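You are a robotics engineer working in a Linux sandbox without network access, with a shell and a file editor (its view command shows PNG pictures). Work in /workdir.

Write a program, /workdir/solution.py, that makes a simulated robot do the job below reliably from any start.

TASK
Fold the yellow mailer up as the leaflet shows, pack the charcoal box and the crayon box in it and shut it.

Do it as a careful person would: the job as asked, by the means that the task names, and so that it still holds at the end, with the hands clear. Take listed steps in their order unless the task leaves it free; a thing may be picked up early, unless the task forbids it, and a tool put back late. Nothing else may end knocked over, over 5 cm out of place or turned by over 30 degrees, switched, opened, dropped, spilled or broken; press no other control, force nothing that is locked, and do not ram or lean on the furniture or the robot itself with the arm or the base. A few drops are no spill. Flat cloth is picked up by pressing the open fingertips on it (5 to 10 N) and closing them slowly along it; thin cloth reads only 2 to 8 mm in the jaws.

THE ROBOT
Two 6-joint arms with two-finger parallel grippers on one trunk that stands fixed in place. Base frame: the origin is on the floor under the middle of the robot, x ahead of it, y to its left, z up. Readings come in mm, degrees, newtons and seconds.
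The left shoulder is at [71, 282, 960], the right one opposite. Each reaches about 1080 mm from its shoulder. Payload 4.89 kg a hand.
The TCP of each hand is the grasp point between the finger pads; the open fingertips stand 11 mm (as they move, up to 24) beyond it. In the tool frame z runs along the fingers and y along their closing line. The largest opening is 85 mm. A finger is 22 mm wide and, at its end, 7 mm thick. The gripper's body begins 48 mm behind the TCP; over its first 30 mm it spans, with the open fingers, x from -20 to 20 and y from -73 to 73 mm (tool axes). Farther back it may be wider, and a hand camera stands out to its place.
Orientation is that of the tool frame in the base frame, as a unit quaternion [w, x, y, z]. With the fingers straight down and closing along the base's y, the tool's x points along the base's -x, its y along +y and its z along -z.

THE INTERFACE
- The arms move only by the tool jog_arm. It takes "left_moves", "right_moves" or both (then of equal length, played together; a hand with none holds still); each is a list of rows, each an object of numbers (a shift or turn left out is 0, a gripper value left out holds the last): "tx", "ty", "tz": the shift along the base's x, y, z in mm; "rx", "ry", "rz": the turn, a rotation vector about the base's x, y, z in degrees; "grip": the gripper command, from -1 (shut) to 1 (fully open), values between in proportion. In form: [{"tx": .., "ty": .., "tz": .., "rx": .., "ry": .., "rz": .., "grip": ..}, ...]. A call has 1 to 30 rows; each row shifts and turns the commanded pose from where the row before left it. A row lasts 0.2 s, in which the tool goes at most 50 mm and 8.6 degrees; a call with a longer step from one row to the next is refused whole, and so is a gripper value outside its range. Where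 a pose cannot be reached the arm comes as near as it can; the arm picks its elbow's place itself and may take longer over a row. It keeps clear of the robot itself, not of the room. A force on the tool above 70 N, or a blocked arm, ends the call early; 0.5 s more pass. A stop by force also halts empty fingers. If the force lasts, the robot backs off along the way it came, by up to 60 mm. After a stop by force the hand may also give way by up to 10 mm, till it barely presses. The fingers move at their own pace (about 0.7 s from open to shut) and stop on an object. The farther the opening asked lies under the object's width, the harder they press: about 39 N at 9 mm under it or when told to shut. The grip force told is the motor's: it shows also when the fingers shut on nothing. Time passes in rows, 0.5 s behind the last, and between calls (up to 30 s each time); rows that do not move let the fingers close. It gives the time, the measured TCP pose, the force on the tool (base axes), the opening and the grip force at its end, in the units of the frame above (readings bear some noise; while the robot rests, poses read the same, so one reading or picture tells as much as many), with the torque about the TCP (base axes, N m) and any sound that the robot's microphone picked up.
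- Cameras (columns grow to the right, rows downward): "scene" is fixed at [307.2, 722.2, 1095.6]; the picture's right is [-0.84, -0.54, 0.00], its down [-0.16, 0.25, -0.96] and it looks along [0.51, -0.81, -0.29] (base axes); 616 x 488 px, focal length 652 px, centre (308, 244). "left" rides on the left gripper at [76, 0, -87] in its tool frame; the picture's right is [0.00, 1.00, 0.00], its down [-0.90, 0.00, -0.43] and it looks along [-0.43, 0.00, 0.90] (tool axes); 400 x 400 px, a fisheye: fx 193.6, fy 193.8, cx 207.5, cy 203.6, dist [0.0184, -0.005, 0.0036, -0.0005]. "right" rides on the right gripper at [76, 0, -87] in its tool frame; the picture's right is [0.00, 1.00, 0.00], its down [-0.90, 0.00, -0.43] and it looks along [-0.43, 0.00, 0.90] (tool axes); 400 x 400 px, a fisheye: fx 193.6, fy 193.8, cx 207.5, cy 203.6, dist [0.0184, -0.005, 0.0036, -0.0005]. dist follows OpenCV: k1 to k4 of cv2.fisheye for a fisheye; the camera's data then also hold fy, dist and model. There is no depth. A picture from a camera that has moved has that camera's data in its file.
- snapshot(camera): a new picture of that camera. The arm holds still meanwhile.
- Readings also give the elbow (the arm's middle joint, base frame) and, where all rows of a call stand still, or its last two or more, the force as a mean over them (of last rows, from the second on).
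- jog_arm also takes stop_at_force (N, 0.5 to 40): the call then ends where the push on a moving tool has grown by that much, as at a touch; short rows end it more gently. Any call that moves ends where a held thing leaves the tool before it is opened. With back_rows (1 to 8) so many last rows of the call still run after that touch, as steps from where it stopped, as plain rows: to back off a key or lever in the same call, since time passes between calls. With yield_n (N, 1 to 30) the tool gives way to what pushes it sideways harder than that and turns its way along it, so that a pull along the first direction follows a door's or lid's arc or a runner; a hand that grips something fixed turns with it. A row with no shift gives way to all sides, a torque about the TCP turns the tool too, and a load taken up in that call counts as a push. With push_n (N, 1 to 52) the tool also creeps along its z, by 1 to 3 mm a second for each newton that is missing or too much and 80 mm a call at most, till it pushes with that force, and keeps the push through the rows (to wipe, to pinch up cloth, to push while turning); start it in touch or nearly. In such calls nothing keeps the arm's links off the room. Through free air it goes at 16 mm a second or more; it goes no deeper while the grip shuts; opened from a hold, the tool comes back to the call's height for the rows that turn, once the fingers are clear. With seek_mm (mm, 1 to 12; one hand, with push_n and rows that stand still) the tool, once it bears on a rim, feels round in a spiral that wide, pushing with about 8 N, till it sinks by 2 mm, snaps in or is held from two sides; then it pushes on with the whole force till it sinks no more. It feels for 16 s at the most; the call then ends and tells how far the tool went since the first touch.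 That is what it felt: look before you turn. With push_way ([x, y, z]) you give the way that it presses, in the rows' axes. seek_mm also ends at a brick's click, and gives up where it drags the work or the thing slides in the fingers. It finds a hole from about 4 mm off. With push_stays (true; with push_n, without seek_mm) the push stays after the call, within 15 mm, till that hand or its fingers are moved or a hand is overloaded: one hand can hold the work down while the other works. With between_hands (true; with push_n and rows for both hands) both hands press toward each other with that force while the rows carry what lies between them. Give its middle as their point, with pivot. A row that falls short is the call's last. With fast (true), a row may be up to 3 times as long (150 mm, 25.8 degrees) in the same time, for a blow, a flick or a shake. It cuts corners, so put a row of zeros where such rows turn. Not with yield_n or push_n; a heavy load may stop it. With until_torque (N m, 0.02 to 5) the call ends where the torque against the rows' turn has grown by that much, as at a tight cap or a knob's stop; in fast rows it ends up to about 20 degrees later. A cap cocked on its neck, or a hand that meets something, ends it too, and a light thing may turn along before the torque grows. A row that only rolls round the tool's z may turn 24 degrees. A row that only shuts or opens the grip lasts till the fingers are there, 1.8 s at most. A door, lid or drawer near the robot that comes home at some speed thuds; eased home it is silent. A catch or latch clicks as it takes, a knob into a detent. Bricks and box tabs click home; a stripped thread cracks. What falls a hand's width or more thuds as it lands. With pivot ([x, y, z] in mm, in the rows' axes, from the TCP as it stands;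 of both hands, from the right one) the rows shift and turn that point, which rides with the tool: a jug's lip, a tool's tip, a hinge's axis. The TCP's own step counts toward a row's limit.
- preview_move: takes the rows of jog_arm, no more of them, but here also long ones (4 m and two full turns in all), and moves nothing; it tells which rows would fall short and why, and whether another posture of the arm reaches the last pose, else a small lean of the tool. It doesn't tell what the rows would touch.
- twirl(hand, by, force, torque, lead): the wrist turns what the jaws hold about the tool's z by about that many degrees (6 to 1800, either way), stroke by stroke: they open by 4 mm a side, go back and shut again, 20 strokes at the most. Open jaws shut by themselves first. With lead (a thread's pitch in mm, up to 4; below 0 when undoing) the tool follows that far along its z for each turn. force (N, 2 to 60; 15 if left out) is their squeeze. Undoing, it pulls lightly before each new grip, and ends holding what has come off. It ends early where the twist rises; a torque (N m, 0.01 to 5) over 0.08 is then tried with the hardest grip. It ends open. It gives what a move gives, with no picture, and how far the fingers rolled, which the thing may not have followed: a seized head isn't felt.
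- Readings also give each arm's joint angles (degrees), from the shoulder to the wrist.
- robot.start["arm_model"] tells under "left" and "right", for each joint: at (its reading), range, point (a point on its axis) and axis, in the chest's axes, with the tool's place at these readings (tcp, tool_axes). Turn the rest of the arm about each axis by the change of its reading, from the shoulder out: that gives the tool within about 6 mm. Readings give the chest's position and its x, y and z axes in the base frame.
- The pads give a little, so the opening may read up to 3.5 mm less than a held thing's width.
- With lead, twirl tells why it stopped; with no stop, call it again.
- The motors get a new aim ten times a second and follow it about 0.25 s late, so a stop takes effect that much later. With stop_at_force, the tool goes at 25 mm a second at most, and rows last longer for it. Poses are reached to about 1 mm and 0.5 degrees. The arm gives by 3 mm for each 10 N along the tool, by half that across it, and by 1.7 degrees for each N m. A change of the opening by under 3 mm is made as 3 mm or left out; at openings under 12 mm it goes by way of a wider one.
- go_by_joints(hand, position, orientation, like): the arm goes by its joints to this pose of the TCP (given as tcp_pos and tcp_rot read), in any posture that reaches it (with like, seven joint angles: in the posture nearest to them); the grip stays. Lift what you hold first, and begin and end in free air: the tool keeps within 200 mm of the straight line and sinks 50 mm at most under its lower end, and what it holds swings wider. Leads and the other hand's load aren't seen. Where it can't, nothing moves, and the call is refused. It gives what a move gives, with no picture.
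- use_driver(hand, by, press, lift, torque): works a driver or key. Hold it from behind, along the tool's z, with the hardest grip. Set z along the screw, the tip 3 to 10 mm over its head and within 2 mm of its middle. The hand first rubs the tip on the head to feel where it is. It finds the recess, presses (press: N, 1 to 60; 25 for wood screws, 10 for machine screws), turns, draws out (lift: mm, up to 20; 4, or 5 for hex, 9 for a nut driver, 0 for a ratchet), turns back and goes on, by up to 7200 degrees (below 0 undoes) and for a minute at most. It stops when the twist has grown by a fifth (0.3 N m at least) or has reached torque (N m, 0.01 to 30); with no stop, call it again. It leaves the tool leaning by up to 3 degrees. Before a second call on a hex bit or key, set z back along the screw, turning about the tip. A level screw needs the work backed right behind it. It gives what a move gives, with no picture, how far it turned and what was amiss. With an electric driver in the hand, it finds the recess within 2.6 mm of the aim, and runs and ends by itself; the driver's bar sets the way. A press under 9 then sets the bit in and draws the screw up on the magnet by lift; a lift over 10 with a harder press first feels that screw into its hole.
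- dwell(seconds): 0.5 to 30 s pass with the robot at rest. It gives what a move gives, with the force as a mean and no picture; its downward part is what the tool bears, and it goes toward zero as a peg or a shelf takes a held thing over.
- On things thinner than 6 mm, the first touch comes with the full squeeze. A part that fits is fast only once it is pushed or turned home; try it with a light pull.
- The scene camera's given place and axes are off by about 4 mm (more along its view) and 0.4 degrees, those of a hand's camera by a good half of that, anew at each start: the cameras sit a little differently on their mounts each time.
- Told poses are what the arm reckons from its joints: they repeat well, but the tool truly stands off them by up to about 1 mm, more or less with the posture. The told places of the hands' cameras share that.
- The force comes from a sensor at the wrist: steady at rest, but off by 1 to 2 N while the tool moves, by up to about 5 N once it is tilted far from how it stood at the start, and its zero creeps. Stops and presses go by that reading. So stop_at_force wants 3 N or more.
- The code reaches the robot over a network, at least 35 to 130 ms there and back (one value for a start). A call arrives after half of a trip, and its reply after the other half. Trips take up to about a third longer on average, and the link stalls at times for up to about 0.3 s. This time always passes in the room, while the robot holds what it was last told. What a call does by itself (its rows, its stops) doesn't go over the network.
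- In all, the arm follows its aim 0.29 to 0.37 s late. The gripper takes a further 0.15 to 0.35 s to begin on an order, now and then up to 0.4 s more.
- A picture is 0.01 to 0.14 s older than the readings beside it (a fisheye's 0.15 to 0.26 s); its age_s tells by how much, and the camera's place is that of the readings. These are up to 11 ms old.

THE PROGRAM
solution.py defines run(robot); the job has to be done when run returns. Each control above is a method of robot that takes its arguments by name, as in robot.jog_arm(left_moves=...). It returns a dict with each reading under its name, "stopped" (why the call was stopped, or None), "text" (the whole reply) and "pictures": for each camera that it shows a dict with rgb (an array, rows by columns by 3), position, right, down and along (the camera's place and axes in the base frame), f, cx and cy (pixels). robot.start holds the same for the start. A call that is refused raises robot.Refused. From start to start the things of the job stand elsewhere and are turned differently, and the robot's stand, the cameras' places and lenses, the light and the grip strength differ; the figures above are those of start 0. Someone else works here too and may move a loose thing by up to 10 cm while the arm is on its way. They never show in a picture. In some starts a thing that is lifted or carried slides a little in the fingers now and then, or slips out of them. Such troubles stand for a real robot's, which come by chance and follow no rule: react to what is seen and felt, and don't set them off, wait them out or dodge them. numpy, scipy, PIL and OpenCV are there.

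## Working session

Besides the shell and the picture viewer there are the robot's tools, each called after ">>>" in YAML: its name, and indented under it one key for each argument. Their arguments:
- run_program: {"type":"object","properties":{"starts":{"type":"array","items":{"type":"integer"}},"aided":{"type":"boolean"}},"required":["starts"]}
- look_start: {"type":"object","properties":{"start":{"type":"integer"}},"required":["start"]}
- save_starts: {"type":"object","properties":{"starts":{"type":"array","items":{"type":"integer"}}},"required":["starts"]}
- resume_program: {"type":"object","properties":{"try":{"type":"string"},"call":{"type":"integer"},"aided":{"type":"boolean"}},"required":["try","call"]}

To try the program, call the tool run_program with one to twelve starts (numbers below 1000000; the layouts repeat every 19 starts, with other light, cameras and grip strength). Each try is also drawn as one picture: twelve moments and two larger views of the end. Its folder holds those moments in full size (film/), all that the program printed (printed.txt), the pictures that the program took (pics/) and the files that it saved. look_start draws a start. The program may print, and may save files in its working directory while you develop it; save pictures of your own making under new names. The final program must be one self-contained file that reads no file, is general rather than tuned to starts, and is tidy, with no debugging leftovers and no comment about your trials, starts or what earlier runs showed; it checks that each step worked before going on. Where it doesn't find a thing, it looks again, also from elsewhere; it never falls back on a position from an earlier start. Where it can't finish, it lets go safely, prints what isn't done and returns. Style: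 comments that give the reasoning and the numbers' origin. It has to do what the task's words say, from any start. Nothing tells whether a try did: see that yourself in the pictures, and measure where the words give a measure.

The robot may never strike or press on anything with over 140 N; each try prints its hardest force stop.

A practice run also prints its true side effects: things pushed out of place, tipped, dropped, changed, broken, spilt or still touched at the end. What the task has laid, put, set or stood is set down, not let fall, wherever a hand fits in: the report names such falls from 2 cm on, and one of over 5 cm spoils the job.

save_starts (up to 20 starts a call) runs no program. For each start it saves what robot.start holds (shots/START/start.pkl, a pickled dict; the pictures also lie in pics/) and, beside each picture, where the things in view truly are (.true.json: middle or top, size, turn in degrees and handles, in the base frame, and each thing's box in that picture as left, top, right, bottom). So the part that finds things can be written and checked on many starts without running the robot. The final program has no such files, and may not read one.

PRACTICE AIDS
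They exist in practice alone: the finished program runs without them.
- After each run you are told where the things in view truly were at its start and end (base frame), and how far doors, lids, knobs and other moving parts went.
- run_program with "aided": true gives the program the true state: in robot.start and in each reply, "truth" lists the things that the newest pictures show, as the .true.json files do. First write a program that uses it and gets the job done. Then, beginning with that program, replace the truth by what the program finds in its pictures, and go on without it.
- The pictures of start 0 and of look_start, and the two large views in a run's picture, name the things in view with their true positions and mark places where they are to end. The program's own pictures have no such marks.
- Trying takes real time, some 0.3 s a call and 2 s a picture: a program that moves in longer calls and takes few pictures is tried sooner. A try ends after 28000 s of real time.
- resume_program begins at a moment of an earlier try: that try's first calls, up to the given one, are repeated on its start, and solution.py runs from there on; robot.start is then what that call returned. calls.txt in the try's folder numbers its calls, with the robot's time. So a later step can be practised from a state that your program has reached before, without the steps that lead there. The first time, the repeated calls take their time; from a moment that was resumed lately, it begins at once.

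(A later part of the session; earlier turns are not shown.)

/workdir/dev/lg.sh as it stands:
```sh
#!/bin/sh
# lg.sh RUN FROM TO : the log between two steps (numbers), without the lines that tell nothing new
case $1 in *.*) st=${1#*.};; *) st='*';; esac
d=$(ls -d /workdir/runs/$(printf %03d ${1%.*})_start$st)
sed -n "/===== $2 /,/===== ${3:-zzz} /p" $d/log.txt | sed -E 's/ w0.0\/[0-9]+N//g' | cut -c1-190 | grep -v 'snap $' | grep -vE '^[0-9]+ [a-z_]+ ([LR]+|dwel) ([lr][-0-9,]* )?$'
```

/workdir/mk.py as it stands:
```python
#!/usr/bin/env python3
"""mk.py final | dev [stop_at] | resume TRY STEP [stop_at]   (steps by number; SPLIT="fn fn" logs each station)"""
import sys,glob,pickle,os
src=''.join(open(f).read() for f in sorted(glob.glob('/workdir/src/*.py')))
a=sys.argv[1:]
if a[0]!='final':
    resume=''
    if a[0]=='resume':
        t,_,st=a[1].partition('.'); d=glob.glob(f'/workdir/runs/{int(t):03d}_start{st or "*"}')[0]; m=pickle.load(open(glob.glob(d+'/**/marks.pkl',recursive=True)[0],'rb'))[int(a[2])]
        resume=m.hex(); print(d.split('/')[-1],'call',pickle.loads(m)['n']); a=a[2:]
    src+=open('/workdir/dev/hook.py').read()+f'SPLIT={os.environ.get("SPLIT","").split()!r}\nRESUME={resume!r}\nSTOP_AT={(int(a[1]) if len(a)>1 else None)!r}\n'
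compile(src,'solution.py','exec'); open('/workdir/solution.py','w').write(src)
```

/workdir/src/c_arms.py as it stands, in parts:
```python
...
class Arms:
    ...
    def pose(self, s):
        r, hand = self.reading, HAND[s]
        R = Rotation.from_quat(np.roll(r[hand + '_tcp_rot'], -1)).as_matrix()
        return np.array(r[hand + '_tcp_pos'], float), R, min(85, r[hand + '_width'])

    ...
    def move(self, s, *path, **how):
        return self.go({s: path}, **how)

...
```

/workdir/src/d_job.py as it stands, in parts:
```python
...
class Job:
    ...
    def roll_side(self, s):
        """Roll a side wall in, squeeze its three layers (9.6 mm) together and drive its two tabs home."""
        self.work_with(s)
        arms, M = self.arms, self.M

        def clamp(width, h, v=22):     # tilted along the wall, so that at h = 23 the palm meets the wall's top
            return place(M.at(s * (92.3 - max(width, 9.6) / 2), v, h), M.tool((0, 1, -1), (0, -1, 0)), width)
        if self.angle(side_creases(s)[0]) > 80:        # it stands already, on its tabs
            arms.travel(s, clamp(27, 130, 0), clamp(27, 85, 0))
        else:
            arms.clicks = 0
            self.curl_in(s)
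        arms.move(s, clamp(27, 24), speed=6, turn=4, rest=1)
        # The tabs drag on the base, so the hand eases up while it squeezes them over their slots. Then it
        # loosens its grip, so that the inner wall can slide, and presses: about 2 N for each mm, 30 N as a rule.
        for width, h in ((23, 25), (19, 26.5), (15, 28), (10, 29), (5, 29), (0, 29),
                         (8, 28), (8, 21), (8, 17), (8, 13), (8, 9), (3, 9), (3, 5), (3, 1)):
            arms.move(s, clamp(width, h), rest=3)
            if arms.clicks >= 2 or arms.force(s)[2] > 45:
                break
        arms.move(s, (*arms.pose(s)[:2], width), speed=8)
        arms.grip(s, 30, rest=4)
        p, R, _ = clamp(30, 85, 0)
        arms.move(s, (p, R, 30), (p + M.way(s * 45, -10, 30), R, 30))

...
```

```bash
cd /workdir && dev/lg.sh 40 8 | sed -E 's/ (ch|cr)=[-0-9,t]+//g' | grep -vE 'lift_edge|curl_in|raise_side' | cut -c1-130 | head -60
```

```text
===== 8 roll in the left wall 167
176 roll_side L w26.8/2N l-1,-1,10 r3,-2,24 @=654,-1,-89 Lbe=95 Lfe=95 Li=79 Lo=91 Lt=79 Ltab=61,5.4
177 roll_side L w24.1/2N l1,2,8 r3,-2,24 Lbe=94 Lfe=94 Li=81 Ltab=64,4.4
178 roll_side L w19.6/2N r3,-2,25 Lbe=92 Lfe=92 Li=86 Lo=90 Lt=80 Ltab=70,2.8 STOP stopped in row 4 (left hand): the held thing le
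179 roll_side L w19.6/2N r3,-2,25 
180 roll_side L w17.2/6N l3,-1,0 r2,-2,25 @=654,-1,-88 Lbe=90 Lfe=90 Li=93 Lo=89 Lt=77 Ltab=73,2.7
181 roll_side L w11.6/3N l4,-2,-1 r3,-2,24 Li=107 Lo=90 Lt=70 Ltab=81,2.5
182 roll_side L w9.6/9N l1,-4,-1 r3,-2,24 @=654,-1,-89 Li=111 Lt=69 Ltab=85,2.4
183 roll_side L w9.6/9N l1,-3,0 r3,-2,24 
184 roll_side L w10.4/4N l2,0,3 r3,-2,24 Li=109 Ltab=83,2.4
185 roll_side L w10.4/4N l3,-2,5 r3,-1,24 Li=110
186 roll_side L w10.4/3N l2,-2,13 r3,-1,24 
187 roll_side L w10.4/4N l1,-1,22 r2,-1,24 Li=109
188 roll_side L w10.4/4N l1,-1,30 r2,0,24 Lt=70
189 roll_side L w9.6/11N l-1,-2,29 r2,0,24 F=83 Li=105 Lt=76 Ltab=85,1.7
190 roll_side L w9.6/12N l-2,-2,37 r2,1,25 B=83 Li=100 Lt=80 Ltab=85,1.2 HEARD click, click
191 roll_side L w9.6/11N l3,-2,2 r2,-1,26 B=87 F=88 Li=97 Lt=83 Ltab=85,0.8
192 roll_side L l1,-1,3 r2,-1,26 B=88 Lt=82 Ltab=83,0.9
193 roll_side L r3,-1,24 @=654,0,-89 Ltab=83,1.0
194 view_from L r2,-1,24 Rw=3
   FIT mailer 0.82 654.5,-0.7,271.4 err 0.5,-0.7,0.4 Lfe=82(-8) Lo=97(+8) Lt=82(-0) Li=97(+0)
===== 9 raise the right side 197
198 withdraw R @=653,-1,-89
199 withdraw R tuck=0
200 leave R Ri=0
   FIT mailer 0.91 654.4,0.0,271.0 err 1.4,1.0,0.0 Lfe=82(-8)
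   FIT mailer 0.87 655.2,1.9,270.8 err 1.2,1.9,-0.2 Lfe=82(-8) Ro=28(-32) Rt=1(-0) Ri=14(-3)
===== 10 roll in the right wall 219
228 roll_side R w28.3/4N l-1,-3,24 r6,5,12 @=654,0,-88 Ri=56 Rt=99 Rtab=58,4.5
229 roll_side R w25.2/6N l-1,-3,25 r5,4,10 Ri=60 Rtab=61,3.1
230 roll_side R w24.1/9N l-1,-4,25 r1,5,6 Ri=65 Rt=95 Rtab=63,3.0
231 roll_side R w21.6/11N l-1,-3,25 r-1,4,3 Ri=75 Rt=88 Rtab=66,2.9
232 roll_side R w18.9/15N l-1,-4,25 r-2,3,3 Rbe=89 Rfe=89 Ri=86 Ro=89 Rt=82 Rtab=71,2.8
233 roll_side R w14.4/17N l-1,-3,25 r2,2,4 Rbe=90 Rfe=90 Ri=102 Ro=90 Rt=72 Rtab=77,2.6
234 roll_side R w14.0/16N l-1,-3,25 r2,2,4 Ri=103 Rt=71
235 roll_side R w11.6/7N l-1,-3,25 r5,3,6 Ri=108 Rt=69 Rtab=81,2.5
236 roll_side R w11.6/8N l-1,-3,25 r6,1,9 Rtab=81,2.4
237 roll_side R w11.6/8N l-1,-3,25 r4,-1,15 
238 roll_side R w11.6/6N l-1,-2,24 r5,-1,22 Rtab=82,2.4
239 roll_side R w11.6/8N l-1,-2,24 r8,0,30 
240 roll_side R w11.2/22N l-1,-2,23 r6,-1,31 Rt=70
241 roll_side R w10.8/21N l-2,-2,26 r8,0,40 
242 roll_side R w10.8/22N l-2,-2,25 r8,0,49 Ri=109 Rtab=83,2.4
243 roll_side R w9.6/13N l-2,-4,25 r4,4,5 Ri=108 Rt=72 Rtab=85,2.1
244 roll_side R l-2,-3,25 Ri=101 Rt=78 Rtab=83,1.5
245 roll_side R l-2,-3,24 @=654,0,-89
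   FIT mailer 0.88 655.4,0.9,271.1 err 1.4,0.9,0.1 Lfe=82(-8) Rfe=83(-7) Ro=90(+1) Rt=82(+4) Ri=97(-4)
--- AGAIN roll in the right wall
250 roll_side R l-1,-4,25 Rtab=83,1.4
251 roll_side R l-2,-2,24 r5,-5,14 @=654,0,-88 B=89 F=89 Ri=99 Rt=80 Rtab=83,1.1 HEARD click, click
252 roll_side R l-2,-2,24 r3,-5,10 
253 roll_side R l-2,-3,25 @=655,0,-88 Rtab=83,1.2
   FIT mailer 0.85 655.7,1.1,271.1 err 0.7,1.1,-0.9 Lfe=82(-8) Rfe=82(-7) Ro=90(+1) Rt=82(+2) Ri=97(-2)
===== 11 pack the crayon box 259
```

```bash
cd /workdir && python3 - <<'E'
p='src/d_job.py'; s=open(p).read()
a=s.index('        # The tabs drag on the base, so the hand eases up while it squeezes them'); b=s.index('        arms.grip(s, 30, rest=4)\n        p, R, _ = clamp')
s=s[:a]+'''        squeeze = (23, 25), (19, 27), (15, 29), (10, 31), (5, 33), (0, 35), (0, 37)
        for grip in (6, 3):
            for width, h in squeeze:                   # the tabs drag on the base, so the hand eases up meanwhile
                arms.move(s, clamp(width, h), rest=3)
                if arms.width(s) < 10:
                    break
            for h in range(26, 0, -5):                 # in a light grip the inner wall can slide; 48 N at the most
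                if arms.clicks < 2:
                    arms.move(s, clamp(grip, h), rest=3)
            arms.move(s, (*arms.pose(s)[:2], arms.aim[s][2]), speed=8)
            if arms.clicks >= 2:
                break
            squeeze = squeeze[2:]
'''+s[b:]
open(p,'w').write(s)
E
cat > dev/sum.sh <<'E'
#!/bin/sh
# sum.sh RUN : per start, the retries, setbacks and clicks
for d in /workdir/runs/$(printf %03d $1)_start*; do
  echo "${d##*start}: $(grep -E '^--- |HEARD|Traceback' $d/log.txt | sed -E 's/^([0-9]+) [a-z_]+ ([LR]+) .*HEARD (.*)/\1\2:\3/; s/click, click/cc/; s/; the commanded.*//' | cut -c1-90 | tr '\n' '|') $(grep -v '^While' $d/printed.txt | head -1 | cut -c1-60)"
done
E
chmod +x dev/sum.sh; ./mk.py dev
```

```text
(no output)
```

>>> run_program:
  starts: [0,1,7,9,10,11,12,13,15,16,17,18]
  aided: true

```text
start 0: the program ran to its end; ended at 886 s after 372 calls; force stops 0; side effects: none; picture: runs/041_start0/film.png
truly, at the start (base frame, mm): yellow mailer middle [758.0, -20.0, 741.0], turned 27.0 degrees; charcoal box middle [812.0, 296.0, 748.0], turned -58.0 degrees; yellow mailer inside top [756.0, -17.0, 743.0], turned 27.0 degrees; crayon box middle [900.0, -337.0, 748.0], turned -11.0 degrees; yellow mailer tuck flap middle [647.0, 200.0, 741.0], turned to -0.0 degrees (shut 90.0, open 0.0); yellow mailer right lid wing middle [773.0, 175.0, 741.0], turned to 0.0 degrees (shut 90.0, open 0.0); yellow mailer left inner wall middle [589.0, -105.0, 741.0], turned to 0.0 degrees (shut 90.0, open 0.0); yellow mailer lid middle [682.0, 129.0, 741.0], turned to -0.0 degrees (shut 90.0, open 0.0); yellow mailer left wall top middle [619.0, -90.0, 741.0], turned to -0.0 degrees (shut 90.0, open 0.0); yellow mailer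 left front ear middle [696.0, -145.0, 741.0], turned to -0.0 degrees (shut 90.0, open 0.0); yellow mailer left outer wall middle [649.0, -75.0, 741.0], turned to -0.0 degrees (shut 90.0, open 0.0); yellow mailer left lid wing middle [591.0, 84.0, 741.0], turned to 0.0 degrees (shut 90.0, open 0.0); yellow mailer right back ear middle [820.0, 104.0, 741.0], turned to 0.0 degrees (shut 90.0, open 0.0); yellow mailer back wall middle [720.0, 55.0, 741.0], turned to -0.0 degrees (shut 90.0, open 0.0); yellow mailer left back ear middle [621.0, 4.0, 741.0], turned to 0.0 degrees (shut 90.0, open 0.0); yellow mailer front wall middle [795.0, -96.0, 741.0], turned to 0.0 degrees (shut 90.0, open 0.0)
truly, at the end (base frame, mm): yellow mailer middle [659.0, 0.0, 741.0], turned -89.0 degrees; yellow mailer right wall top middle [660.0, -88.0, 803.0], turned to 80.1 degrees (shut 90.0, open 0.0); yellow mailer left wall top middle [657.0, 88.0, 803.0], turned to 81.9 degrees (shut 90.0, open 0.0); yellow mailer right outer wall middle [660.0, -91.0, 772.0], turned to 89.6 degrees (shut 90.0, open 0.0); yellow mailer left outer wall middle [657.0, 91.0, 772.0], turned to 89.6 degrees (shut 90.0, open 0.0); yellow mailer right inner wall middle [660.0, -84.0, 774.0], turned to 99.2 degrees (shut 90.0, open 0.0); yellow mailer left inner wall middle [657.0, 84.0, 773.0], turned to 97.4 degrees (shut 90.0, open 0.0); yellow mailer right lid wing middle [661.0, -77.0, 778.0], turned to 96.3 degrees (shut 90.0, open 0.0); yellow mailer left lid wing middle [658.0, 77.0, 778.0], turned to 97.1 degrees (shut 90.0, open 0.0); yellow mailer lid middle [659.0, 0.0, 800.0], turned to 91.4 degrees (shut 90.0, open 0.0); yellow mailer front wall middle [604.0, -1.0, 772.0], turned to 89.2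 degrees (shut 90.0, open 0.0)
truly, parts that move: yellow mailer tuck flap turns from 90 (shut) to 0 (open) degrees: -0 at the start, -0.1 to 109.6 on the way, 88.2 at the end; yellow mailer right lid wing turns from 90 (shut) to 0 (open) degrees: 0 at the start, -19.6 to 165.8 on the way, 96.3 at the end; yellow mailer left inner wall turns from 90 (shut) to 0 (open) degrees: 0 at the start, 0 to 111 on the way, 97.4 at the end; yellow mailer lid turns from 90 (shut) to 0 (open) degrees: -0 at the start, -20.5 to 91.4 on the way, 91.4 at the end; yellow mailer left wall top turns from 90 (shut) to 0 (open) degrees: -0 at the start, -0.6 to 83.2 on the way, 81.9 at the end; yellow mailer left front ear turns from 90 (shut) to 0 (open) degrees: -0 at the start, -8.2 to 154.4 on the way, 89.5 at the end; yellow mailer left outer wall turns from 90 (shut) to 0 (open) degrees: -0 at the start, -0 to 92.1 on the way, 89.6 at the end; yellow mailer left lid wing turns from 90 (shut) to 0 (open) degrees: 0 at the start, 0 to 167.9 on the way, 97.1 at the end
The mailer is folded, packed and shut.
calls 372 real 1281s step 15 again {}

start 1: the program ran to its end; ended at 903 s after 375 calls; force stops 0; side effects: none; picture: runs/041_start1/film.png
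truly, at the start (base frame, mm): yellow mailer middle [630.0, 72.0, 741.0], turned -80.0 degrees; charcoal box middle [792.0, 329.0, 748.0], turned 64.0 degrees; yellow mailer inside top [634.0, 73.0, 743.0], turned -80.0 degrees; crayon box middle [685.0, -235.0, 748.0], turned 79.0 degrees; yellow mailer right inner wall middle [662.0, -114.0, 741.0], turned to 0.0 degrees (shut 90.0, open 0.0); yellow mailer right wall top middle [657.0, -81.0, 741.0], turned to 0.0 degrees (shut 90.0, open 0.0); yellow mailer right outer wall middle [651.0, -48.0, 741.0], turned to -0.0 degrees (shut 90.0, open 0.0); yellow mailer right front ear middle [567.0, -52.0, 741.0], turned to -0.0 degrees (shut 90.0, open 0.0); yellow mailer right back ear middle [731.0, -24.0, 741.0], turned to 0.0 degrees (shut 90.0, open 0.0); yellow mailer left inner wall middle [599.0, 258.0, 741.0], turned to 0.0 degrees (shut 90.0, open 0.0); yellow mailer right lid wing middle [813.0, 0.0, 741.0], turned to 0.0 degrees (shut 90.0, open 0.0); yellow mailer left wall top middle [604.0, 225.0, 741.0], turned to 0.0 degrees (shut 90.0, open 0.0); yellow mailer front wall middle [548.0, 58.0, 741.0], turned to 0.0 degrees (shut 90.0, open 0.0); yellow mailer back wall middle [714.0, 86.0, 741.0], turned to -0.0 degrees (shut 90.0, open 0.0); yellow mailer left outer wall middle [610.0, 192.0, 741.0], turned to -0.0 degrees (shut 90.0, open 0.0); yellow mailer left front ear middle [530.0, 167.0, 741.0], turned to -0.0 degrees (shut 90.0, open 0.0)
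truly, at the end (base frame, mm): yellow mailer right wall top middle [657.0, -84.0, 803.0], turned to 80.3 degrees (shut 90.0, open 0.0); yellow mailer left wall top middle [654.0, 91.0, 803.0], turned to 79.9 degrees (shut 90.0, open 0.0); yellow mailer right outer wall middle [657.0, -87.0, 772.0], turned to 89.6 degrees (shut 90.0, open 0.0); yellow mailer left outer wall middle [653.0, 95.0, 772.0], turned to 89.6 degrees (shut 90.0, open 0.0); yellow mailer right inner wall middle [657.0, -80.0, 774.0], turned to 98.9 degrees (shut 90.0, open 0.0); yellow mailer right lid wing middle [658.0, -72.0, 778.0], turned to 99.4 degrees (shut 90.0, open 0.0); yellow mailer left inner wall middle [654.0, 87.0, 774.0], turned to 99.3 degrees (shut 90.0, open 0.0); yellow mailer lid middle [656.0, 4.0, 800.0], turned to 91.3 degrees (shut 90.0, open 0.0); yellow mailer tuck flap middle [604.0, 2.0, 771.0], turned to 88.3 degrees (shut 90.0, open 0.0); yellow mailer front wall middle [601.0, 2.0, 772.0], turned to 89.2 degrees (shut 90.0, open 0.0)
truly, parts that move: yellow mailer right inner wall turns from 90 (shut) to 0 (open) degrees: 0 at the start, 0 to 107.6 on the way, 98.9 at the end; yellow mailer right wall top turns from 90 (shut) to 0 (open) degrees: 0 at the start, -1 to 99 on the way, 80.3 at the end; yellow mailer right outer wall turns from 90 (shut) to 0 (open) degrees: -0 at the start, -0 to 90.4 on the way, 89.6 at the end; yellow mailer right front ear turns from 90 (shut) to 0 (open) degrees: -0 at the start, -8.8 to 143.8 on the way, 89.5 at the end; yellow mailer right back ear turns from 90 (shut) to 0 (open) degrees: 0 at the start, -10.4 to 151.7 on the way, 89.5 at the end; yellow mailer left inner wall turns from 90 (shut) to 0 (open) degrees: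 0 at the start, 0 to 119.5 on the way, 99.3 at the end; yellow mailer right lid wing turns from 90 (shut) to 0 (open) degrees: 0 at the start, -19 to 171.2 on the way, 99.4 at the end; yellow mailer left wall top turns from 90 (shut) to 0 (open) degrees: 0 at the start, -0.9 to 81.3 on the way, 79.9 at the end
The mailer is folded, packed and shut.
calls 375 real 1261s step 15 again {8: 2}

start 7: the program ran to its end; ended at 820 s after 347 calls; force stops 0; side effects: none; picture: runs/041_start7/film.png
truly, at the start (base frame, mm): yellow mailer middle [631.0, 43.0, 741.0], turned -92.0 degrees; charcoal box middle [793.0, 324.0, 748.0], turned -100.0 degrees; yellow mailer inside top [635.0, 43.0, 743.0], turned -92.0 degrees; crayon box middle [793.0, -208.0, 748.0], turned 114.0 degrees; yellow mailer right inner wall middle [626.0, -146.0, 741.0], turned to 0.0 degrees (shut 90.0, open 0.0); yellow mailer right front ear middle [545.0, -66.0, 741.0], turned to -0.0 degrees (shut 90.0, open 0.0); yellow mailer right wall top middle [627.0, -113.0, 741.0], turned to 0.0 degrees (shut 90.0, open 0.0); yellow mailer right outer wall middle [628.0, -79.0, 741.0], turned to -0.0 degrees (shut 90.0, open 0.0); yellow mailer left inner wall middle [636.0, 231.0, 741.0], turned to 0.0 degrees (shut 90.0, open 0.0); yellow mailer right back ear middle [711.0, -71.0, 741.0], turned to 0.0 degrees (shut 90.0, open 0.0); yellow mailer left wall top middle [635.0, 198.0, 741.0], turned to 0.0 degrees (shut 90.0, open 0.0); yellow mailer front wall middle [547.0, 45.0, 741.0], turned to 0.0 degrees (shut 90.0, open 0.0); yellow mailer left outer wall middle [634.0, 164.0, 741.0], turned to -0.0 degrees (shut 90.0, open 0.0); yellow mailer left back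 ear middle [717.0, 152.0, 741.0], turned to 0.0 degrees (shut 90.0, open 0.0); yellow mailer back wall middle [716.0, 41.0, 741.0], turned to -0.0 degrees (shut 90.0, open 0.0); yellow mailer left lid wing middle [801.0, 140.0, 741.0], turned to 0.0 degrees (shut 90.0, open 0.0)
truly, at the end (base frame, mm): yellow mailer middle [653.0, 7.0, 741.0], turned -89.0 degrees; yellow mailer right wall top middle [656.0, -81.0, 803.0], turned to 79.8 degrees (shut 90.0, open 0.0); yellow mailer left wall top middle [651.0, 95.0, 803.0], turned to 84.5 degrees (shut 90.0, open 0.0); yellow mailer right outer wall middle [656.0, -84.0, 772.0], turned to 89.6 degrees (shut 90.0, open 0.0); yellow mailer left outer wall middle [651.0, 98.0, 772.0], turned to 89.6 degrees (shut 90.0, open 0.0); yellow mailer right inner wall middle [656.0, -77.0, 774.0], turned to 99.4 degrees (shut 90.0, open 0.0); yellow mailer left inner wall middle [651.0, 91.0, 773.0], turned to 94.8 degrees (shut 90.0, open 0.0); yellow mailer left lid wing middle [653.0, 83.0, 778.0], turned to 99.2 degrees (shut 90.0, open 0.0); yellow mailer lid middle [654.0, 7.0, 800.0], turned to 91.3 degrees (shut 90.0, open 0.0); yellow mailer tuck flap middle [602.0, 6.0, 771.0], turned to 88.2 degrees (shut 90.0, open 0.0); yellow mailer front wall middle [599.0, 5.0, 772.0], turned to 89.2 degrees (shut 90.0, open 0.0); leaflet middle [1064.0, 66.0, 873.0], turned -89.0 degrees
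truly, parts that move: yellow mailer right inner wall turns from 90 (shut) to 0 (open) degrees: 0 at the start, 0 to 107.6 on the way, 99.4 at the end; yellow mailer right front ear turns from 90 (shut) to 0 (open) degrees: -0 at the start, -8 to 151.3 on the way, 89.5 at the end; yellow mailer right wall top turns from 90 (shut) to 0 (open) degrees: 0 at the start, 0 to 99 on the way, 79.8 at the end; yellow mailer right outer wall turns from 90 (shut) to 0 (open) degrees: -0 at the start, -0 to 90.4 on the way, 89.6 at the end; yellow mailer left inner wall turns from 90 (shut) to 0 (open) degrees: 0 at the start, 0 to 110.8 on the way, 94.8 at the end; yellow mailer right back ear turns from 90 (shut) to 0 (open) degrees: 0 at the start, -10.8 to 150.9 on the way, 89.5 at the end; yellow mailer left wall top turns from 90 (shut) to 0 (open) degrees: 0 at the start, 0 to 85.8 on the way, 84.5 at the end; yellow mailer front wall turns from 90 (shut) to 0 (open) degrees: 0 at the start, 0 to 138.7 on the way, 89.2 at the end
The mailer is folded, packed and shut.
calls 347 real 1111s step 15 again {}

start 9: the program ran to its end; ended at 847 s after 357 calls; force stops 0; side effects: none; picture: runs/041_start9/film.png
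truly, at the start (base frame, mm): yellow mailer middle [691.0, 82.0, 741.0], turned -127.0 degrees; charcoal box middle [671.0, 371.0, 748.0], turned -43.0 degrees; yellow mailer inside top [694.0, 79.0, 743.0], turned -127.0 degrees; crayon box middle [781.0, -293.0, 748.0], turned 105.0 degrees; yellow mailer right inner wall middle [578.0, -69.0, 741.0], turned to 0.0 degrees (shut 90.0, open 0.0); yellow mailer right wall top middle [598.0, -43.0, 741.0], turned to 0.0 degrees (shut 90.0, open 0.0); yellow mailer left front ear middle [691.0, 221.0, 741.0], turned to -0.0 degrees (shut 90.0, open 0.0); yellow mailer front wall middle [624.0, 132.0, 741.0], turned to 0.0 degrees (shut 90.0, open 0.0); yellow mailer right outer wall middle [618.0, -16.0, 741.0], turned to -0.0 degrees (shut 90.0, open 0.0); yellow mailer right back ear middle [691.0, -57.0, 741.0], turned to 0.0 degrees (shut 90.0, open 0.0); yellow mailer right front ear middle [558.0, 43.0, 741.0], turned to -0.0 degrees (shut 90.0, open 0.0); yellow mailer left outer wall middle [764.0, 179.0, 741.0], turned to -0.0 degrees (shut 90.0, open 0.0); yellow mailer left wall top middle [784.0, 206.0, 741.0], turned to 0.0 degrees (shut 90.0, open 0.0); yellow mailer left inner wall middle [804.0, 233.0, 741.0], turned to 0.0 degrees (shut 90.0, open 0.0); yellow mailer right lid wing middle [764.0, -100.0, 741.0], turned to 0.0 degrees (shut 90.0, open 0.0); yellow mailer back wall middle [759.0, 31.0, 741.0], turned to -0.0 degrees (shut 90.0, open 0.0)
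truly, at the end (base frame, mm): yellow mailer right wall top middle [657.0, -87.0, 803.0], turned to 80.2 degrees (shut 90.0, open 0.0); yellow mailer left wall top middle [657.0, 89.0, 803.0], turned to 79.5 degrees (shut 90.0, open 0.0); yellow mailer right outer wall middle [657.0, -90.0, 772.0], turned to 89.6 degrees (shut 90.0, open 0.0); yellow mailer left outer wall middle [657.0, 92.0, 772.0], turned to 89.6 degrees (shut 90.0, open 0.0); yellow mailer right inner wall middle [657.0, -83.0, 774.0], turned to 99.0 degrees (shut 90.0, open 0.0); yellow mailer right lid wing middle [658.0, -76.0, 778.0], turned to 95.3 degrees (shut 90.0, open 0.0); yellow mailer left inner wall middle [657.0, 85.0, 774.0], turned to 99.7 degrees (shut 90.0, open 0.0); yellow mailer lid middle [658.0, 1.0, 800.0], turned to 91.3 degrees (shut 90.0, open 0.0); yellow mailer front wall middle [603.0, 1.0, 772.0], turned to 89.2 degrees (shut 90.0, open 0.0)
truly, parts that move: yellow mailer right inner wall turns from 90 (shut) to 0 (open) degrees: 0 at the start, 0 to 109.2 on the way, 99 at the end; yellow mailer right wall top turns from 90 (shut) to 0 (open) degrees: 0 at the start, -0.5 to 99 on the way, 80.2 at the end; yellow mailer left front ear turns from 90 (shut) to 0 (open) degrees: -0 at the start, -10.2 to 154.2 on the way, 89.5 at the end; yellow mailer front wall turns from 90 (shut) to 0 (open) degrees: 0 at the start, 0 to 139.8 on the way, 89.2 at the end; yellow mailer right outer wall turns from 90 (shut) to 0 (open) degrees: -0 at the start, -0 to 90.4 on the way, 89.6 at the end; yellow mailer right back ear turns from 90 (shut) to 0 (open) degrees: 0 at the start, -11.1 to 152.5 on the way, 89.5 at the end; yellow mailer right front ear turns from 90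 (shut) to 0 (open) degrees: -0 at the start, -10.2 to 149.6 on the way, 89.5 at the end; yellow mailer left outer wall turns from 90 (shut) to 0 (open) degrees: -0 at the start, -0 to 91.6 on the way, 89.6 at the end
The mailer is folded, packed and shut.
calls 357 real 1164s step 15 again {}

start 10: the program ran to its end; ended at 665 s after 315 calls; force stops 0; side effects: none; picture: runs/041_start10/film.png
truly, at the start (base frame, mm): yellow mailer middle [772.0, -80.0, 741.0], turned -11.0 degrees; charcoal box middle [688.0, 325.0, 748.0], turned 42.0 degrees; yellow mailer inside top [773.0, -76.0, 743.0], turned -11.0 degrees; crayon box middle [755.0, -303.0, 748.0], turned 160.0 degrees; yellow mailer left lid wing middle [705.0, 105.0, 741.0], turned to 0.0 degrees (shut 90.0, open 0.0); yellow mailer tuck flap middle [821.0, 162.0, 741.0], turned to -0.0 degrees (shut 90.0, open 0.0); yellow mailer left front ear middle [647.0, -139.0, 741.0], turned to -0.0 degrees (shut 90.0, open 0.0); yellow mailer front wall middle [755.0, -162.0, 741.0], turned to 0.0 degrees (shut 90.0, open 0.0); yellow mailer lid middle [805.0, 84.0, 741.0], turned to -0.0 degrees (shut 90.0, open 0.0); yellow mailer left back ear middle [679.0, 24.0, 741.0], turned to 0.0 degrees (shut 90.0, open 0.0); yellow mailer right front ear middle [865.0, -183.0, 741.0], turned to -0.0 degrees (shut 90.0, open 0.0); yellow mailer left outer wall middle [653.0, -56.0, 741.0], turned to -0.0 degrees (shut 90.0, open 0.0); yellow mailer left wall top middle [620.0, -49.0, 741.0], turned to 0.0 degrees (shut 90.0, open 0.0); yellow mailer back wall middle [789.0, 3.0, 741.0], turned to -0.0 degrees (shut 90.0, open 0.0); yellow mailer left inner wall middle [587.0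, -43.0, 741.0], turned to 0.0 degrees (shut 90.0, open 0.0); yellow mailer right lid wing middle [905.0, 64.0, 741.0], turned to 0.0 degrees (shut 90.0, open 0.0)
truly, at the end (base frame, mm): yellow mailer middle [653.0, -7.0, 741.0], turned -86.0 degrees; charcoal box middle [690.0, 380.0, 748.0], turned 0.0 degrees; yellow mailer inside top [657.0, -6.0, 743.0], turned -86.0 degrees; crayon box middle [691.0, -380.0, 748.0], turned 180.0 degrees; yellow mailer right lid wing middle [732.0, -103.0, 854.0], turned to 3.4 degrees (shut 90.0, open 0.0); yellow mailer right front ear middle [625.0, -100.0, 774.0], turned to 81.7 degrees (shut 90.0, open 0.0); yellow mailer right back ear middle [695.0, -93.0, 774.0], turned to 86.8 degrees (shut 90.0, open 0.0); yellow mailer right outer wall middle [662.0, -128.0, 742.0], turned to 0.6 degrees (shut 90.0, open 0.0); yellow mailer right wall top middle [665.0, -162.0, 742.0], turned to -0.1 degrees (shut 90.0, open 0.0); yellow mailer lid middle [725.0, -1.0, 853.0], turned to -0.3 degrees (shut 90.0, open 0.0); yellow mailer tuck flap middle [739.0, 0.0, 931.0], turned to 0.1 degrees (shut 90.0, open 0.0); yellow mailer right inner wall middle [667.0, -195.0, 742.0], turned to 0.1 degrees (shut 90.0, open 0.0); yellow mailer front wall middle [594.0, -11.0, 771.0], turned to 81.2 degrees (shut 90.0, open 0.0); yellow mailer back wall middle [712.0, -2.0, 772.0], turned to 80.6 degrees (shut 90.0, open 0.0); yellow mailer left inner wall middle [645.0, 93.0, 804.0], turned to 72.8 degrees (shut 90.0, open 0.0); yellow mailer left front ear middle [611.0, 82.0, 774.0], turned to 79.7 degrees (shut 90.0, open 0.0)
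truly, parts that move: yellow mailer left lid wing turns from 90 (shut) to 0 (open) degrees: 0 at the start, 0 to 0.1 on the way, 0.1 at the end; yellow mailer tuck flap turns from 90 (shut) to 0 (open) degrees: -0 at the start, -0 to 0.1 on the way, 0.1 at the end; yellow mailer left front ear turns from 90 (shut) to 0 (open) degrees: -0 at the start, -6.8 to 128.8 on the way, 79.7 at the end; yellow mailer front wall turns from 90 (shut) to 0 (open) degrees: 0 at the start, 0 to 138.1 on the way, 81.2 at the end; yellow mailer lid turns from 90 (shut) to 0 (open) degrees: -0 at the start, -4.4 to 3.3 on the way, -0.3 at the end; yellow mailer left back ear turns from 90 (shut) to 0 (open) degrees: 0 at the start, -0.7 to 156.5 on the way, 89.1 at the end; yellow mailer right front ear turns from 90 (shut) to 0 (open) degrees: -0 at the start, -6.8 to 142.1 on the way, 81.7 at the end; yellow mailer left outer wall turns from 90 (shut) to 0 (open) degrees: -0 at the start, -0 to 92.6 on the way, 51.7 at the end
Stopped, as could not roll in the left wall. Not done: roll in the left wall, raise the right side, roll in the right wall, pack the crayon box, pack the charcoal box, fold in the left wing, fold in the right wing, shut the lid
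calls 315 real 965s step 8 again {8: 4}

start 11: the program ran to its end; ended at 825 s after 346 calls; force stops 0; side effects: none; picture: runs/041_start11/film.png
truly, at the start (base frame, mm): yellow mailer middle [665.0, -51.0, 741.0], turned -70.0 degrees; charcoal box middle [684.0, 391.0, 748.0], turned 33.0 degrees; yellow mailer inside top [669.0, -49.0, 743.0], turned -70.0 degrees; crayon box middle [652.0, -408.0, 748.0], turned 57.0 degrees; yellow mailer right front ear middle [626.0, -184.0, 741.0], turned to -0.0 degrees (shut 90.0, open 0.0); yellow mailer left inner wall middle [600.0, 126.0, 741.0], turned to 0.0 degrees (shut 90.0, open 0.0); yellow mailer left back ear middle [705.0, 83.0, 741.0], turned to 0.0 degrees (shut 90.0, open 0.0); yellow mailer left lid wing middle [787.0, 103.0, 741.0], turned to 0.0 degrees (shut 90.0, open 0.0); yellow mailer left wall top middle [611.0, 95.0, 741.0], turned to 0.0 degrees (shut 90.0, open 0.0); yellow mailer front wall middle [587.0, -80.0, 741.0], turned to 0.0 degrees (shut 90.0, open 0.0); yellow mailer left outer wall middle [623.0, 63.0, 741.0], turned to -0.0 degrees (shut 90.0, open 0.0); yellow mailer right outer wall middle [708.0, -164.0, 741.0], turned to -0.0 degrees (shut 90.0, open 0.0); yellow mailer right wall top middle [720.0, -196.0, 741.0], turned to 0.0 degrees (shut 90.0, open 0.0); yellow mailer right inner wall middle [731.0, -227.0, 741.0], turned to 0.0 degrees (shut 90.0, open 0.0); yellow mailer lid middle [822.0, 8.0, 741.0], turned to -0.0 degrees (shut 90.0, open 0.0); yellow mailer back wall middle [745.0, -21.0, 741.0], turned to -0.0 degrees (shut 90.0, open 0.0)
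truly, at the end (base frame, mm): yellow mailer right wall top middle [664.0, -94.0, 803.0], turned to 80.7 degrees (shut 90.0, open 0.0); yellow mailer left wall top middle [653.0, 81.0, 803.0], turned to 80.0 degrees (shut 90.0, open 0.0); yellow mailer right outer wall middle [664.0, -97.0, 772.0], turned to 89.6 degrees (shut 90.0, open 0.0); yellow mailer left outer wall middle [653.0, 85.0, 772.0], turned to 89.6 degrees (shut 90.0, open 0.0); yellow mailer right inner wall middle [663.0, -90.0, 774.0], turned to 98.6 degrees (shut 90.0, open 0.0); yellow mailer left inner wall middle [653.0, 77.0, 774.0], turned to 99.2 degrees (shut 90.0, open 0.0); yellow mailer lid middle [659.0, -6.0, 800.0], turned to 91.3 degrees (shut 90.0, open 0.0); yellow mailer front wall middle [604.0, -10.0, 772.0], turned to 89.2 degrees (shut 90.0, open 0.0); leaflet middle [1061.0, -12.0, 873.0], turned -100.0 degrees
truly, parts that move: yellow mailer right front ear turns from 90 (shut) to 0 (open) degrees: -0 at the start, -11.6 to 150.7 on the way, 89.5 at the end; yellow mailer left inner wall turns from 90 (shut) to 0 (open) degrees: 0 at the start, 0 to 111.2 on the way, 99.2 at the end; yellow mailer left back ear turns from 90 (shut) to 0 (open) degrees: 0 at the start, -0.8 to 153.5 on the way, 89.5 at the end; yellow mailer left lid wing turns from 90 (shut) to 0 (open) degrees: 0 at the start, 0 to 167.6 on the way, 97.4 at the end; yellow mailer left wall top turns from 90 (shut) to 0 (open) degrees: 0 at the start, 0 to 81.4 on the way, 80 at the end; yellow mailer front wall turns from 90 (shut) to 0 (open) degrees: 0 at the start, 0 to 140.5 on the way, 89.2 at the end; yellow mailer left outer wall turns from 90 (shut) to 0 (open) degrees: -0 at the start, -0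 to 91.5 on the way, 89.6 at the end; yellow mailer right outer wall turns from 90 (shut) to 0 (open) degrees: -0 at the start, -0 to 90.4 on the way, 89.6 at the end
The mailer is folded, packed and shut.
calls 346 real 1150s step 15 again {}

start 12: the program ran to its end; ended at 642 s after 297 calls; force stops 0; side effects: none; picture: runs/041_start12/film.png
truly, at the start (base frame, mm): yellow mailer middle [634.0, 36.0, 741.0], turned -97.0 degrees; charcoal box middle [817.0, 216.0, 748.0], turned -14.0 degrees; yellow mailer inside top [638.0, 35.0, 743.0], turned -97.0 degrees; crayon box middle [790.0, -199.0, 748.0], turned 34.0 degrees; yellow mailer right inner wall middle [611.0, -152.0, 741.0], turned to 0.0 degrees (shut 90.0, open 0.0); yellow mailer right wall top middle [615.0, -119.0, 741.0], turned to 0.0 degrees (shut 90.0, open 0.0); yellow mailer right outer wall middle [619.0, -85.0, 741.0], turned to -0.0 degrees (shut 90.0, open 0.0); yellow mailer right front ear middle [538.0, -64.0, 741.0], turned to -0.0 degrees (shut 90.0, open 0.0); yellow mailer right back ear middle [703.0, -85.0, 741.0], turned to 0.0 degrees (shut 90.0, open 0.0); yellow mailer left inner wall middle [658.0, 223.0, 741.0], turned to 0.0 degrees (shut 90.0, open 0.0); yellow mailer left wall top middle [654.0, 190.0, 741.0], turned to 0.0 degrees (shut 90.0, open 0.0); yellow mailer left front ear middle [566.0, 156.0, 741.0], turned to -0.0 degrees (shut 90.0, open 0.0); yellow mailer left outer wall middle [650.0, 156.0, 741.0], turned to -0.0 degrees (shut 90.0, open 0.0); yellow mailer right lid wing middle [788.0, -87.0, 741.0], turned to 0.0 degrees (shut 90.0, open 0.0); yellow mailer front wall middle [551.0, 46.0, 741.0], turned to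 0.0 degrees (shut 90.0, open 0.0); yellow mailer left back ear middle [731.0, 135.0, 741.0], turned to 0.0 degrees (shut 90.0, open 0.0)
truly, at the end (base frame, mm): yellow mailer middle [647.0, 2.0, 741.0], turned -90.0 degrees; charcoal box middle [688.0, 380.0, 748.0], turned 0.0 degrees; yellow mailer inside top [651.0, 2.0, 743.0], turned -90.0 degrees; crayon box middle [688.0, -380.0, 748.0], turned 0.0 degrees; yellow mailer left lid wing middle [719.0, 104.0, 854.0], turned to 0.0 degrees (shut 90.0, open 0.0); yellow mailer right lid wing middle [718.0, -99.0, 854.0], turned to 3.7 degrees (shut 90.0, open 0.0); yellow mailer tuck flap middle [732.0, 3.0, 932.0], turned to 0.1 degrees (shut 90.0, open 0.0); yellow mailer left wall top middle [647.0, 131.0, 793.0], turned to 39.8 degrees (shut 90.0, open 0.0); yellow mailer left inner wall middle [647.0, 102.0, 805.0], turned to 71.7 degrees (shut 90.0, open 0.0); yellow mailer lid middle [719.0, 3.0, 854.0], turned to -0.3 degrees (shut 90.0, open 0.0); yellow mailer left back ear middle [682.0, 90.0, 774.0], turned to 89.1 degrees (shut 90.0, open 0.0); yellow mailer right back ear middle [682.0, -86.0, 774.0], turned to 87.8 degrees (shut 90.0, open 0.0); yellow mailer left outer wall middle [647.0, 112.0, 766.0], turned to 52.0 degrees (shut 90.0, open 0.0); yellow mailer right inner wall middle [647.0, -186.0, 742.0], turned to 0.1 degrees (shut 90.0, open 0.0); yellow mailer right wall top middle [647.0, -153.0, 742.0], turned to -0.1 degrees (shut 90.0, open 0.0); yellow mailer left front ear middle [612.0, 91.0, 774.0], turned to 87.5 degrees (shut 90.0, open 0.0)
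truly, parts that move: yellow mailer right inner wall turns from 90 (shut) to 0 (open) degrees: 0 at the start, 0 to 0.2 on the way, 0.1 at the end; yellow mailer right wall top turns from 90 (shut) to 0 (open) degrees: 0 at the start, -0.2 to 0 on the way, -0.1 at the end; yellow mailer right outer wall turns from 90 (shut) to 0 (open) degrees: -0 at the start, -0 to 0.1 on the way, 0 at the end; yellow mailer right front ear turns from 90 (shut) to 0 (open) degrees: -0 at the start, -11.5 to 150 on the way, 86.4 at the end; yellow mailer right back ear turns from 90 (shut) to 0 (open) degrees: 0 at the start, -11 to 152.2 on the way, 87.8 at the end; yellow mailer left inner wall turns from 90 (shut) to 0 (open) degrees: 0 at the start, 0 to 120.2 on the way, 71.7 at the end; yellow mailer left wall top turns from 90 (shut) to 0 (open) degrees: 0 at the start, -1.1 to 74.2 on the way, 39.8 at the end; yellow mailer left front ear turns from 90 (shut) to 0 (open) degrees: -0 at the start, -11.5 to 151.2 on the way, 87.5 at the end
Stopped, as the mailer does not look as it should. Not done: roll in the left wall, raise the right side, roll in the right wall, pack the crayon box, pack the charcoal box, fold in the left wing, fold in the right wing, shut the lid
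calls 297 real 925s step 8 again {8: 3}

start 13: the program ran to its end; ended at 820 s after 351 calls; force stops 0; side effects: none; picture: runs/041_start13/film.png
truly, at the start (base frame, mm): yellow mailer middle [738.0, 66.0, 741.0], turned -124.0 degrees; charcoal box middle [653.0, 277.0, 748.0], turned 35.0 degrees; yellow mailer inside top [742.0, 63.0, 743.0], turned -124.0 degrees; crayon box middle [652.0, -209.0, 748.0], turned -75.0 degrees; yellow mailer left front ear middle [732.0, 204.0, 741.0], turned to -0.0 degrees (shut 90.0, open 0.0); yellow mailer right inner wall middle [633.0, -91.0, 741.0], turned to 0.0 degrees (shut 90.0, open 0.0); yellow mailer right wall top middle [651.0, -63.0, 741.0], turned to 0.0 degrees (shut 90.0, open 0.0); yellow mailer right outer wall middle [670.0, -35.0, 741.0], turned to -0.0 degrees (shut 90.0, open 0.0); yellow mailer front wall middle [669.0, 113.0, 741.0], turned to 0.0 degrees (shut 90.0, open 0.0); yellow mailer right front ear middle [607.0, 20.0, 741.0], turned to -0.0 degrees (shut 90.0, open 0.0); yellow mailer left wall top middle [825.0, 194.0, 741.0], turned to 0.0 degrees (shut 90.0, open 0.0); yellow mailer left outer wall middle [806.0, 166.0, 741.0], turned to -0.0 degrees (shut 90.0, open 0.0); yellow mailer right back ear middle [745.0, -73.0, 741.0], turned to 0.0 degrees (shut 90.0, open 0.0); yellow mailer left inner wall middle [844.0, 222.0, 741.0], turned to 0.0 degrees (shut 90.0, open 0.0); yellow mailer right lid wing middle [820.0, -113.0, 741.0], turned to 0.0 degrees (shut 90.0, open 0.0)
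truly, at the end (base frame, mm): yellow mailer right wall top middle [662.0, -84.0, 803.0], turned to 81.0 degrees (shut 90.0, open 0.0); yellow mailer left wall top middle [659.0, 92.0, 803.0], turned to 79.2 degrees (shut 90.0, open 0.0); yellow mailer right outer wall middle [662.0, -87.0, 772.0], turned to 89.6 degrees (shut 90.0, open 0.0); yellow mailer left outer wall middle [659.0, 95.0, 772.0], turned to 89.6 degrees (shut 90.0, open 0.0); yellow mailer right inner wall middle [662.0, -80.0, 774.0], turned to 98.2 degrees (shut 90.0, open 0.0); yellow mailer right lid wing middle [662.0, -73.0, 778.0], turned to 96.5 degrees (shut 90.0, open 0.0); yellow mailer left inner wall middle [660.0, 88.0, 774.0], turned to 100.0 degrees (shut 90.0, open 0.0); yellow mailer lid middle [661.0, 4.0, 800.0], turned to 91.3 degrees (shut 90.0, open 0.0); yellow mailer front wall middle [606.0, 3.0, 772.0], turned to 89.2 degrees (shut 90.0, open 0.0)
truly, parts that move: yellow mailer left front ear turns from 90 (shut) to 0 (open) degrees: -0 at the start, -7.7 to 151.2 on the way, 89.5 at the end; yellow mailer right inner wall turns from 90 (shut) to 0 (open) degrees: 0 at the start, 0 to 102.9 on the way, 98.2 at the end; yellow mailer right wall top turns from 90 (shut) to 0 (open) degrees: 0 at the start, -0.9 to 98.7 on the way, 81 at the end; yellow mailer right outer wall turns from 90 (shut) to 0 (open) degrees: -0 at the start, -0 to 90.4 on the way, 89.6 at the end; yellow mailer front wall turns from 90 (shut) to 0 (open) degrees: 0 at the start, 0 to 138.6 on the way, 89.2 at the end; yellow mailer right front ear turns from 90 (shut) to 0 (open) degrees: -0 at the start, -7.7 to 151.3 on the way, 89.5 at the end; yellow mailer left wall top turns from 90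 (shut) to 0 (open) degrees: 0 at the start, 0 to 81.8 on the way, 79.2 at the end; yellow mailer left outer wall turns from 90 (shut) to 0 (open) degrees: -0 at the start, -0 to 91.7 on the way, 89.6 at the end
The mailer is folded, packed and shut.
calls 351 real 1140s step 15 again {}

start 15: the program ran to its end; ended at 865 s after 374 calls; force stops 0; side effects: none; picture: runs/041_start15/film.png
truly, at the start (base frame, mm): yellow mailer middle [682.0, 83.0, 741.0], turned -95.0 degrees; charcoal box middle [848.0, 355.0, 748.0], turned 118.0 degrees; yellow mailer inside top [686.0, 82.0, 743.0], turned -95.0 degrees; crayon box middle [667.0, -207.0, 748.0], turned 8.0 degrees; yellow mailer right inner wall middle [665.0, -105.0, 741.0], turned to 0.0 degrees (shut 90.0, open 0.0); yellow mailer right front ear middle [589.0, -20.0, 741.0], turned to -0.0 degrees (shut 90.0, open 0.0); yellow mailer right wall top middle [668.0, -72.0, 741.0], turned to 0.0 degrees (shut 90.0, open 0.0); yellow mailer right outer wall middle [671.0, -38.0, 741.0], turned to -0.0 degrees (shut 90.0, open 0.0); yellow mailer right back ear middle [755.0, -36.0, 741.0], turned to 0.0 degrees (shut 90.0, open 0.0); yellow mailer front wall middle [599.0, 91.0, 741.0], turned to 0.0 degrees (shut 90.0, open 0.0); yellow mailer right lid wing middle [840.0, -34.0, 741.0], turned to 0.0 degrees (shut 90.0, open 0.0); yellow mailer back wall middle [767.0, 75.0, 741.0], turned to -0.0 degrees (shut 90.0, open 0.0)
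truly, at the end (base frame, mm): yellow mailer right wall top middle [660.0, -82.0, 803.0], turned to 81.3 degrees (shut 90.0, open 0.0); yellow mailer left wall top middle [662.0, 93.0, 803.0], turned to 78.3 degrees (shut 90.0, open 0.0); yellow mailer right outer wall middle [660.0, -85.0, 772.0], turned to 89.6 degrees (shut 90.0, open 0.0); yellow mailer left outer wall middle [662.0, 97.0, 772.0], turned to 89.7 degrees (shut 90.0, open 0.0); yellow mailer right inner wall middle [660.0, -78.0, 774.0], turned to 97.9 degrees (shut 90.0, open 0.0); yellow mailer left inner wall middle [662.0, 90.0, 774.0], turned to 100.9 degrees (shut 90.0, open 0.0); yellow mailer right lid wing middle [661.0, -72.0, 778.0], turned to 95.8 degrees (shut 90.0, open 0.0); yellow mailer lid middle [661.0, 6.0, 800.0], turned to 91.3 degrees (shut 90.0, open 0.0); yellow mailer front wall middle [606.0, 7.0, 772.0], turned to 89.2 degrees (shut 90.0, open 0.0); leaflet middle [1064.0, 18.0, 873.0], turned -98.0 degrees
truly, parts that move: yellow mailer right inner wall turns from 90 (shut) to 0 (open) degrees: 0 at the start, 0 to 108.8 on the way, 97.9 at the end; yellow mailer right front ear turns from 90 (shut) to 0 (open) degrees: -0 at the start, -12.2 to 150.3 on the way, 89.5 at the end; yellow mailer right wall top turns from 90 (shut) to 0 (open) degrees: 0 at the start, -1 to 99 on the way, 81.3 at the end; yellow mailer right outer wall turns from 90 (shut) to 0 (open) degrees: -0 at the start, -0 to 90.4 on the way, 89.6 at the end; yellow mailer right back ear turns from 90 (shut) to 0 (open) degrees: 0 at the start, -10.5 to 150.4 on the way, 89.5 at the end; yellow mailer front wall turns from 90 (shut) to 0 (open) degrees: 0 at the start, 0 to 140.7 on the way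, 89.2 at the end; yellow mailer right lid wing turns from 90 (shut) to 0 (open) degrees: 0 at the start, -19.8 to 165.1 on the way, 95.8 at the end; yellow mailer back wall turns from 90 (shut) to 0 (open) degrees: -0 at the start, -0 to 140.5 on the way, 91.2 at the end
The mailer is folded, packed and shut.
calls 374 real 1182s step 15 again {}

start 16: the program ran to its end; ended at 856 s after 360 calls; force stops 1, the hardest at 86 N; side effects: none; picture: runs/041_start16/film.png
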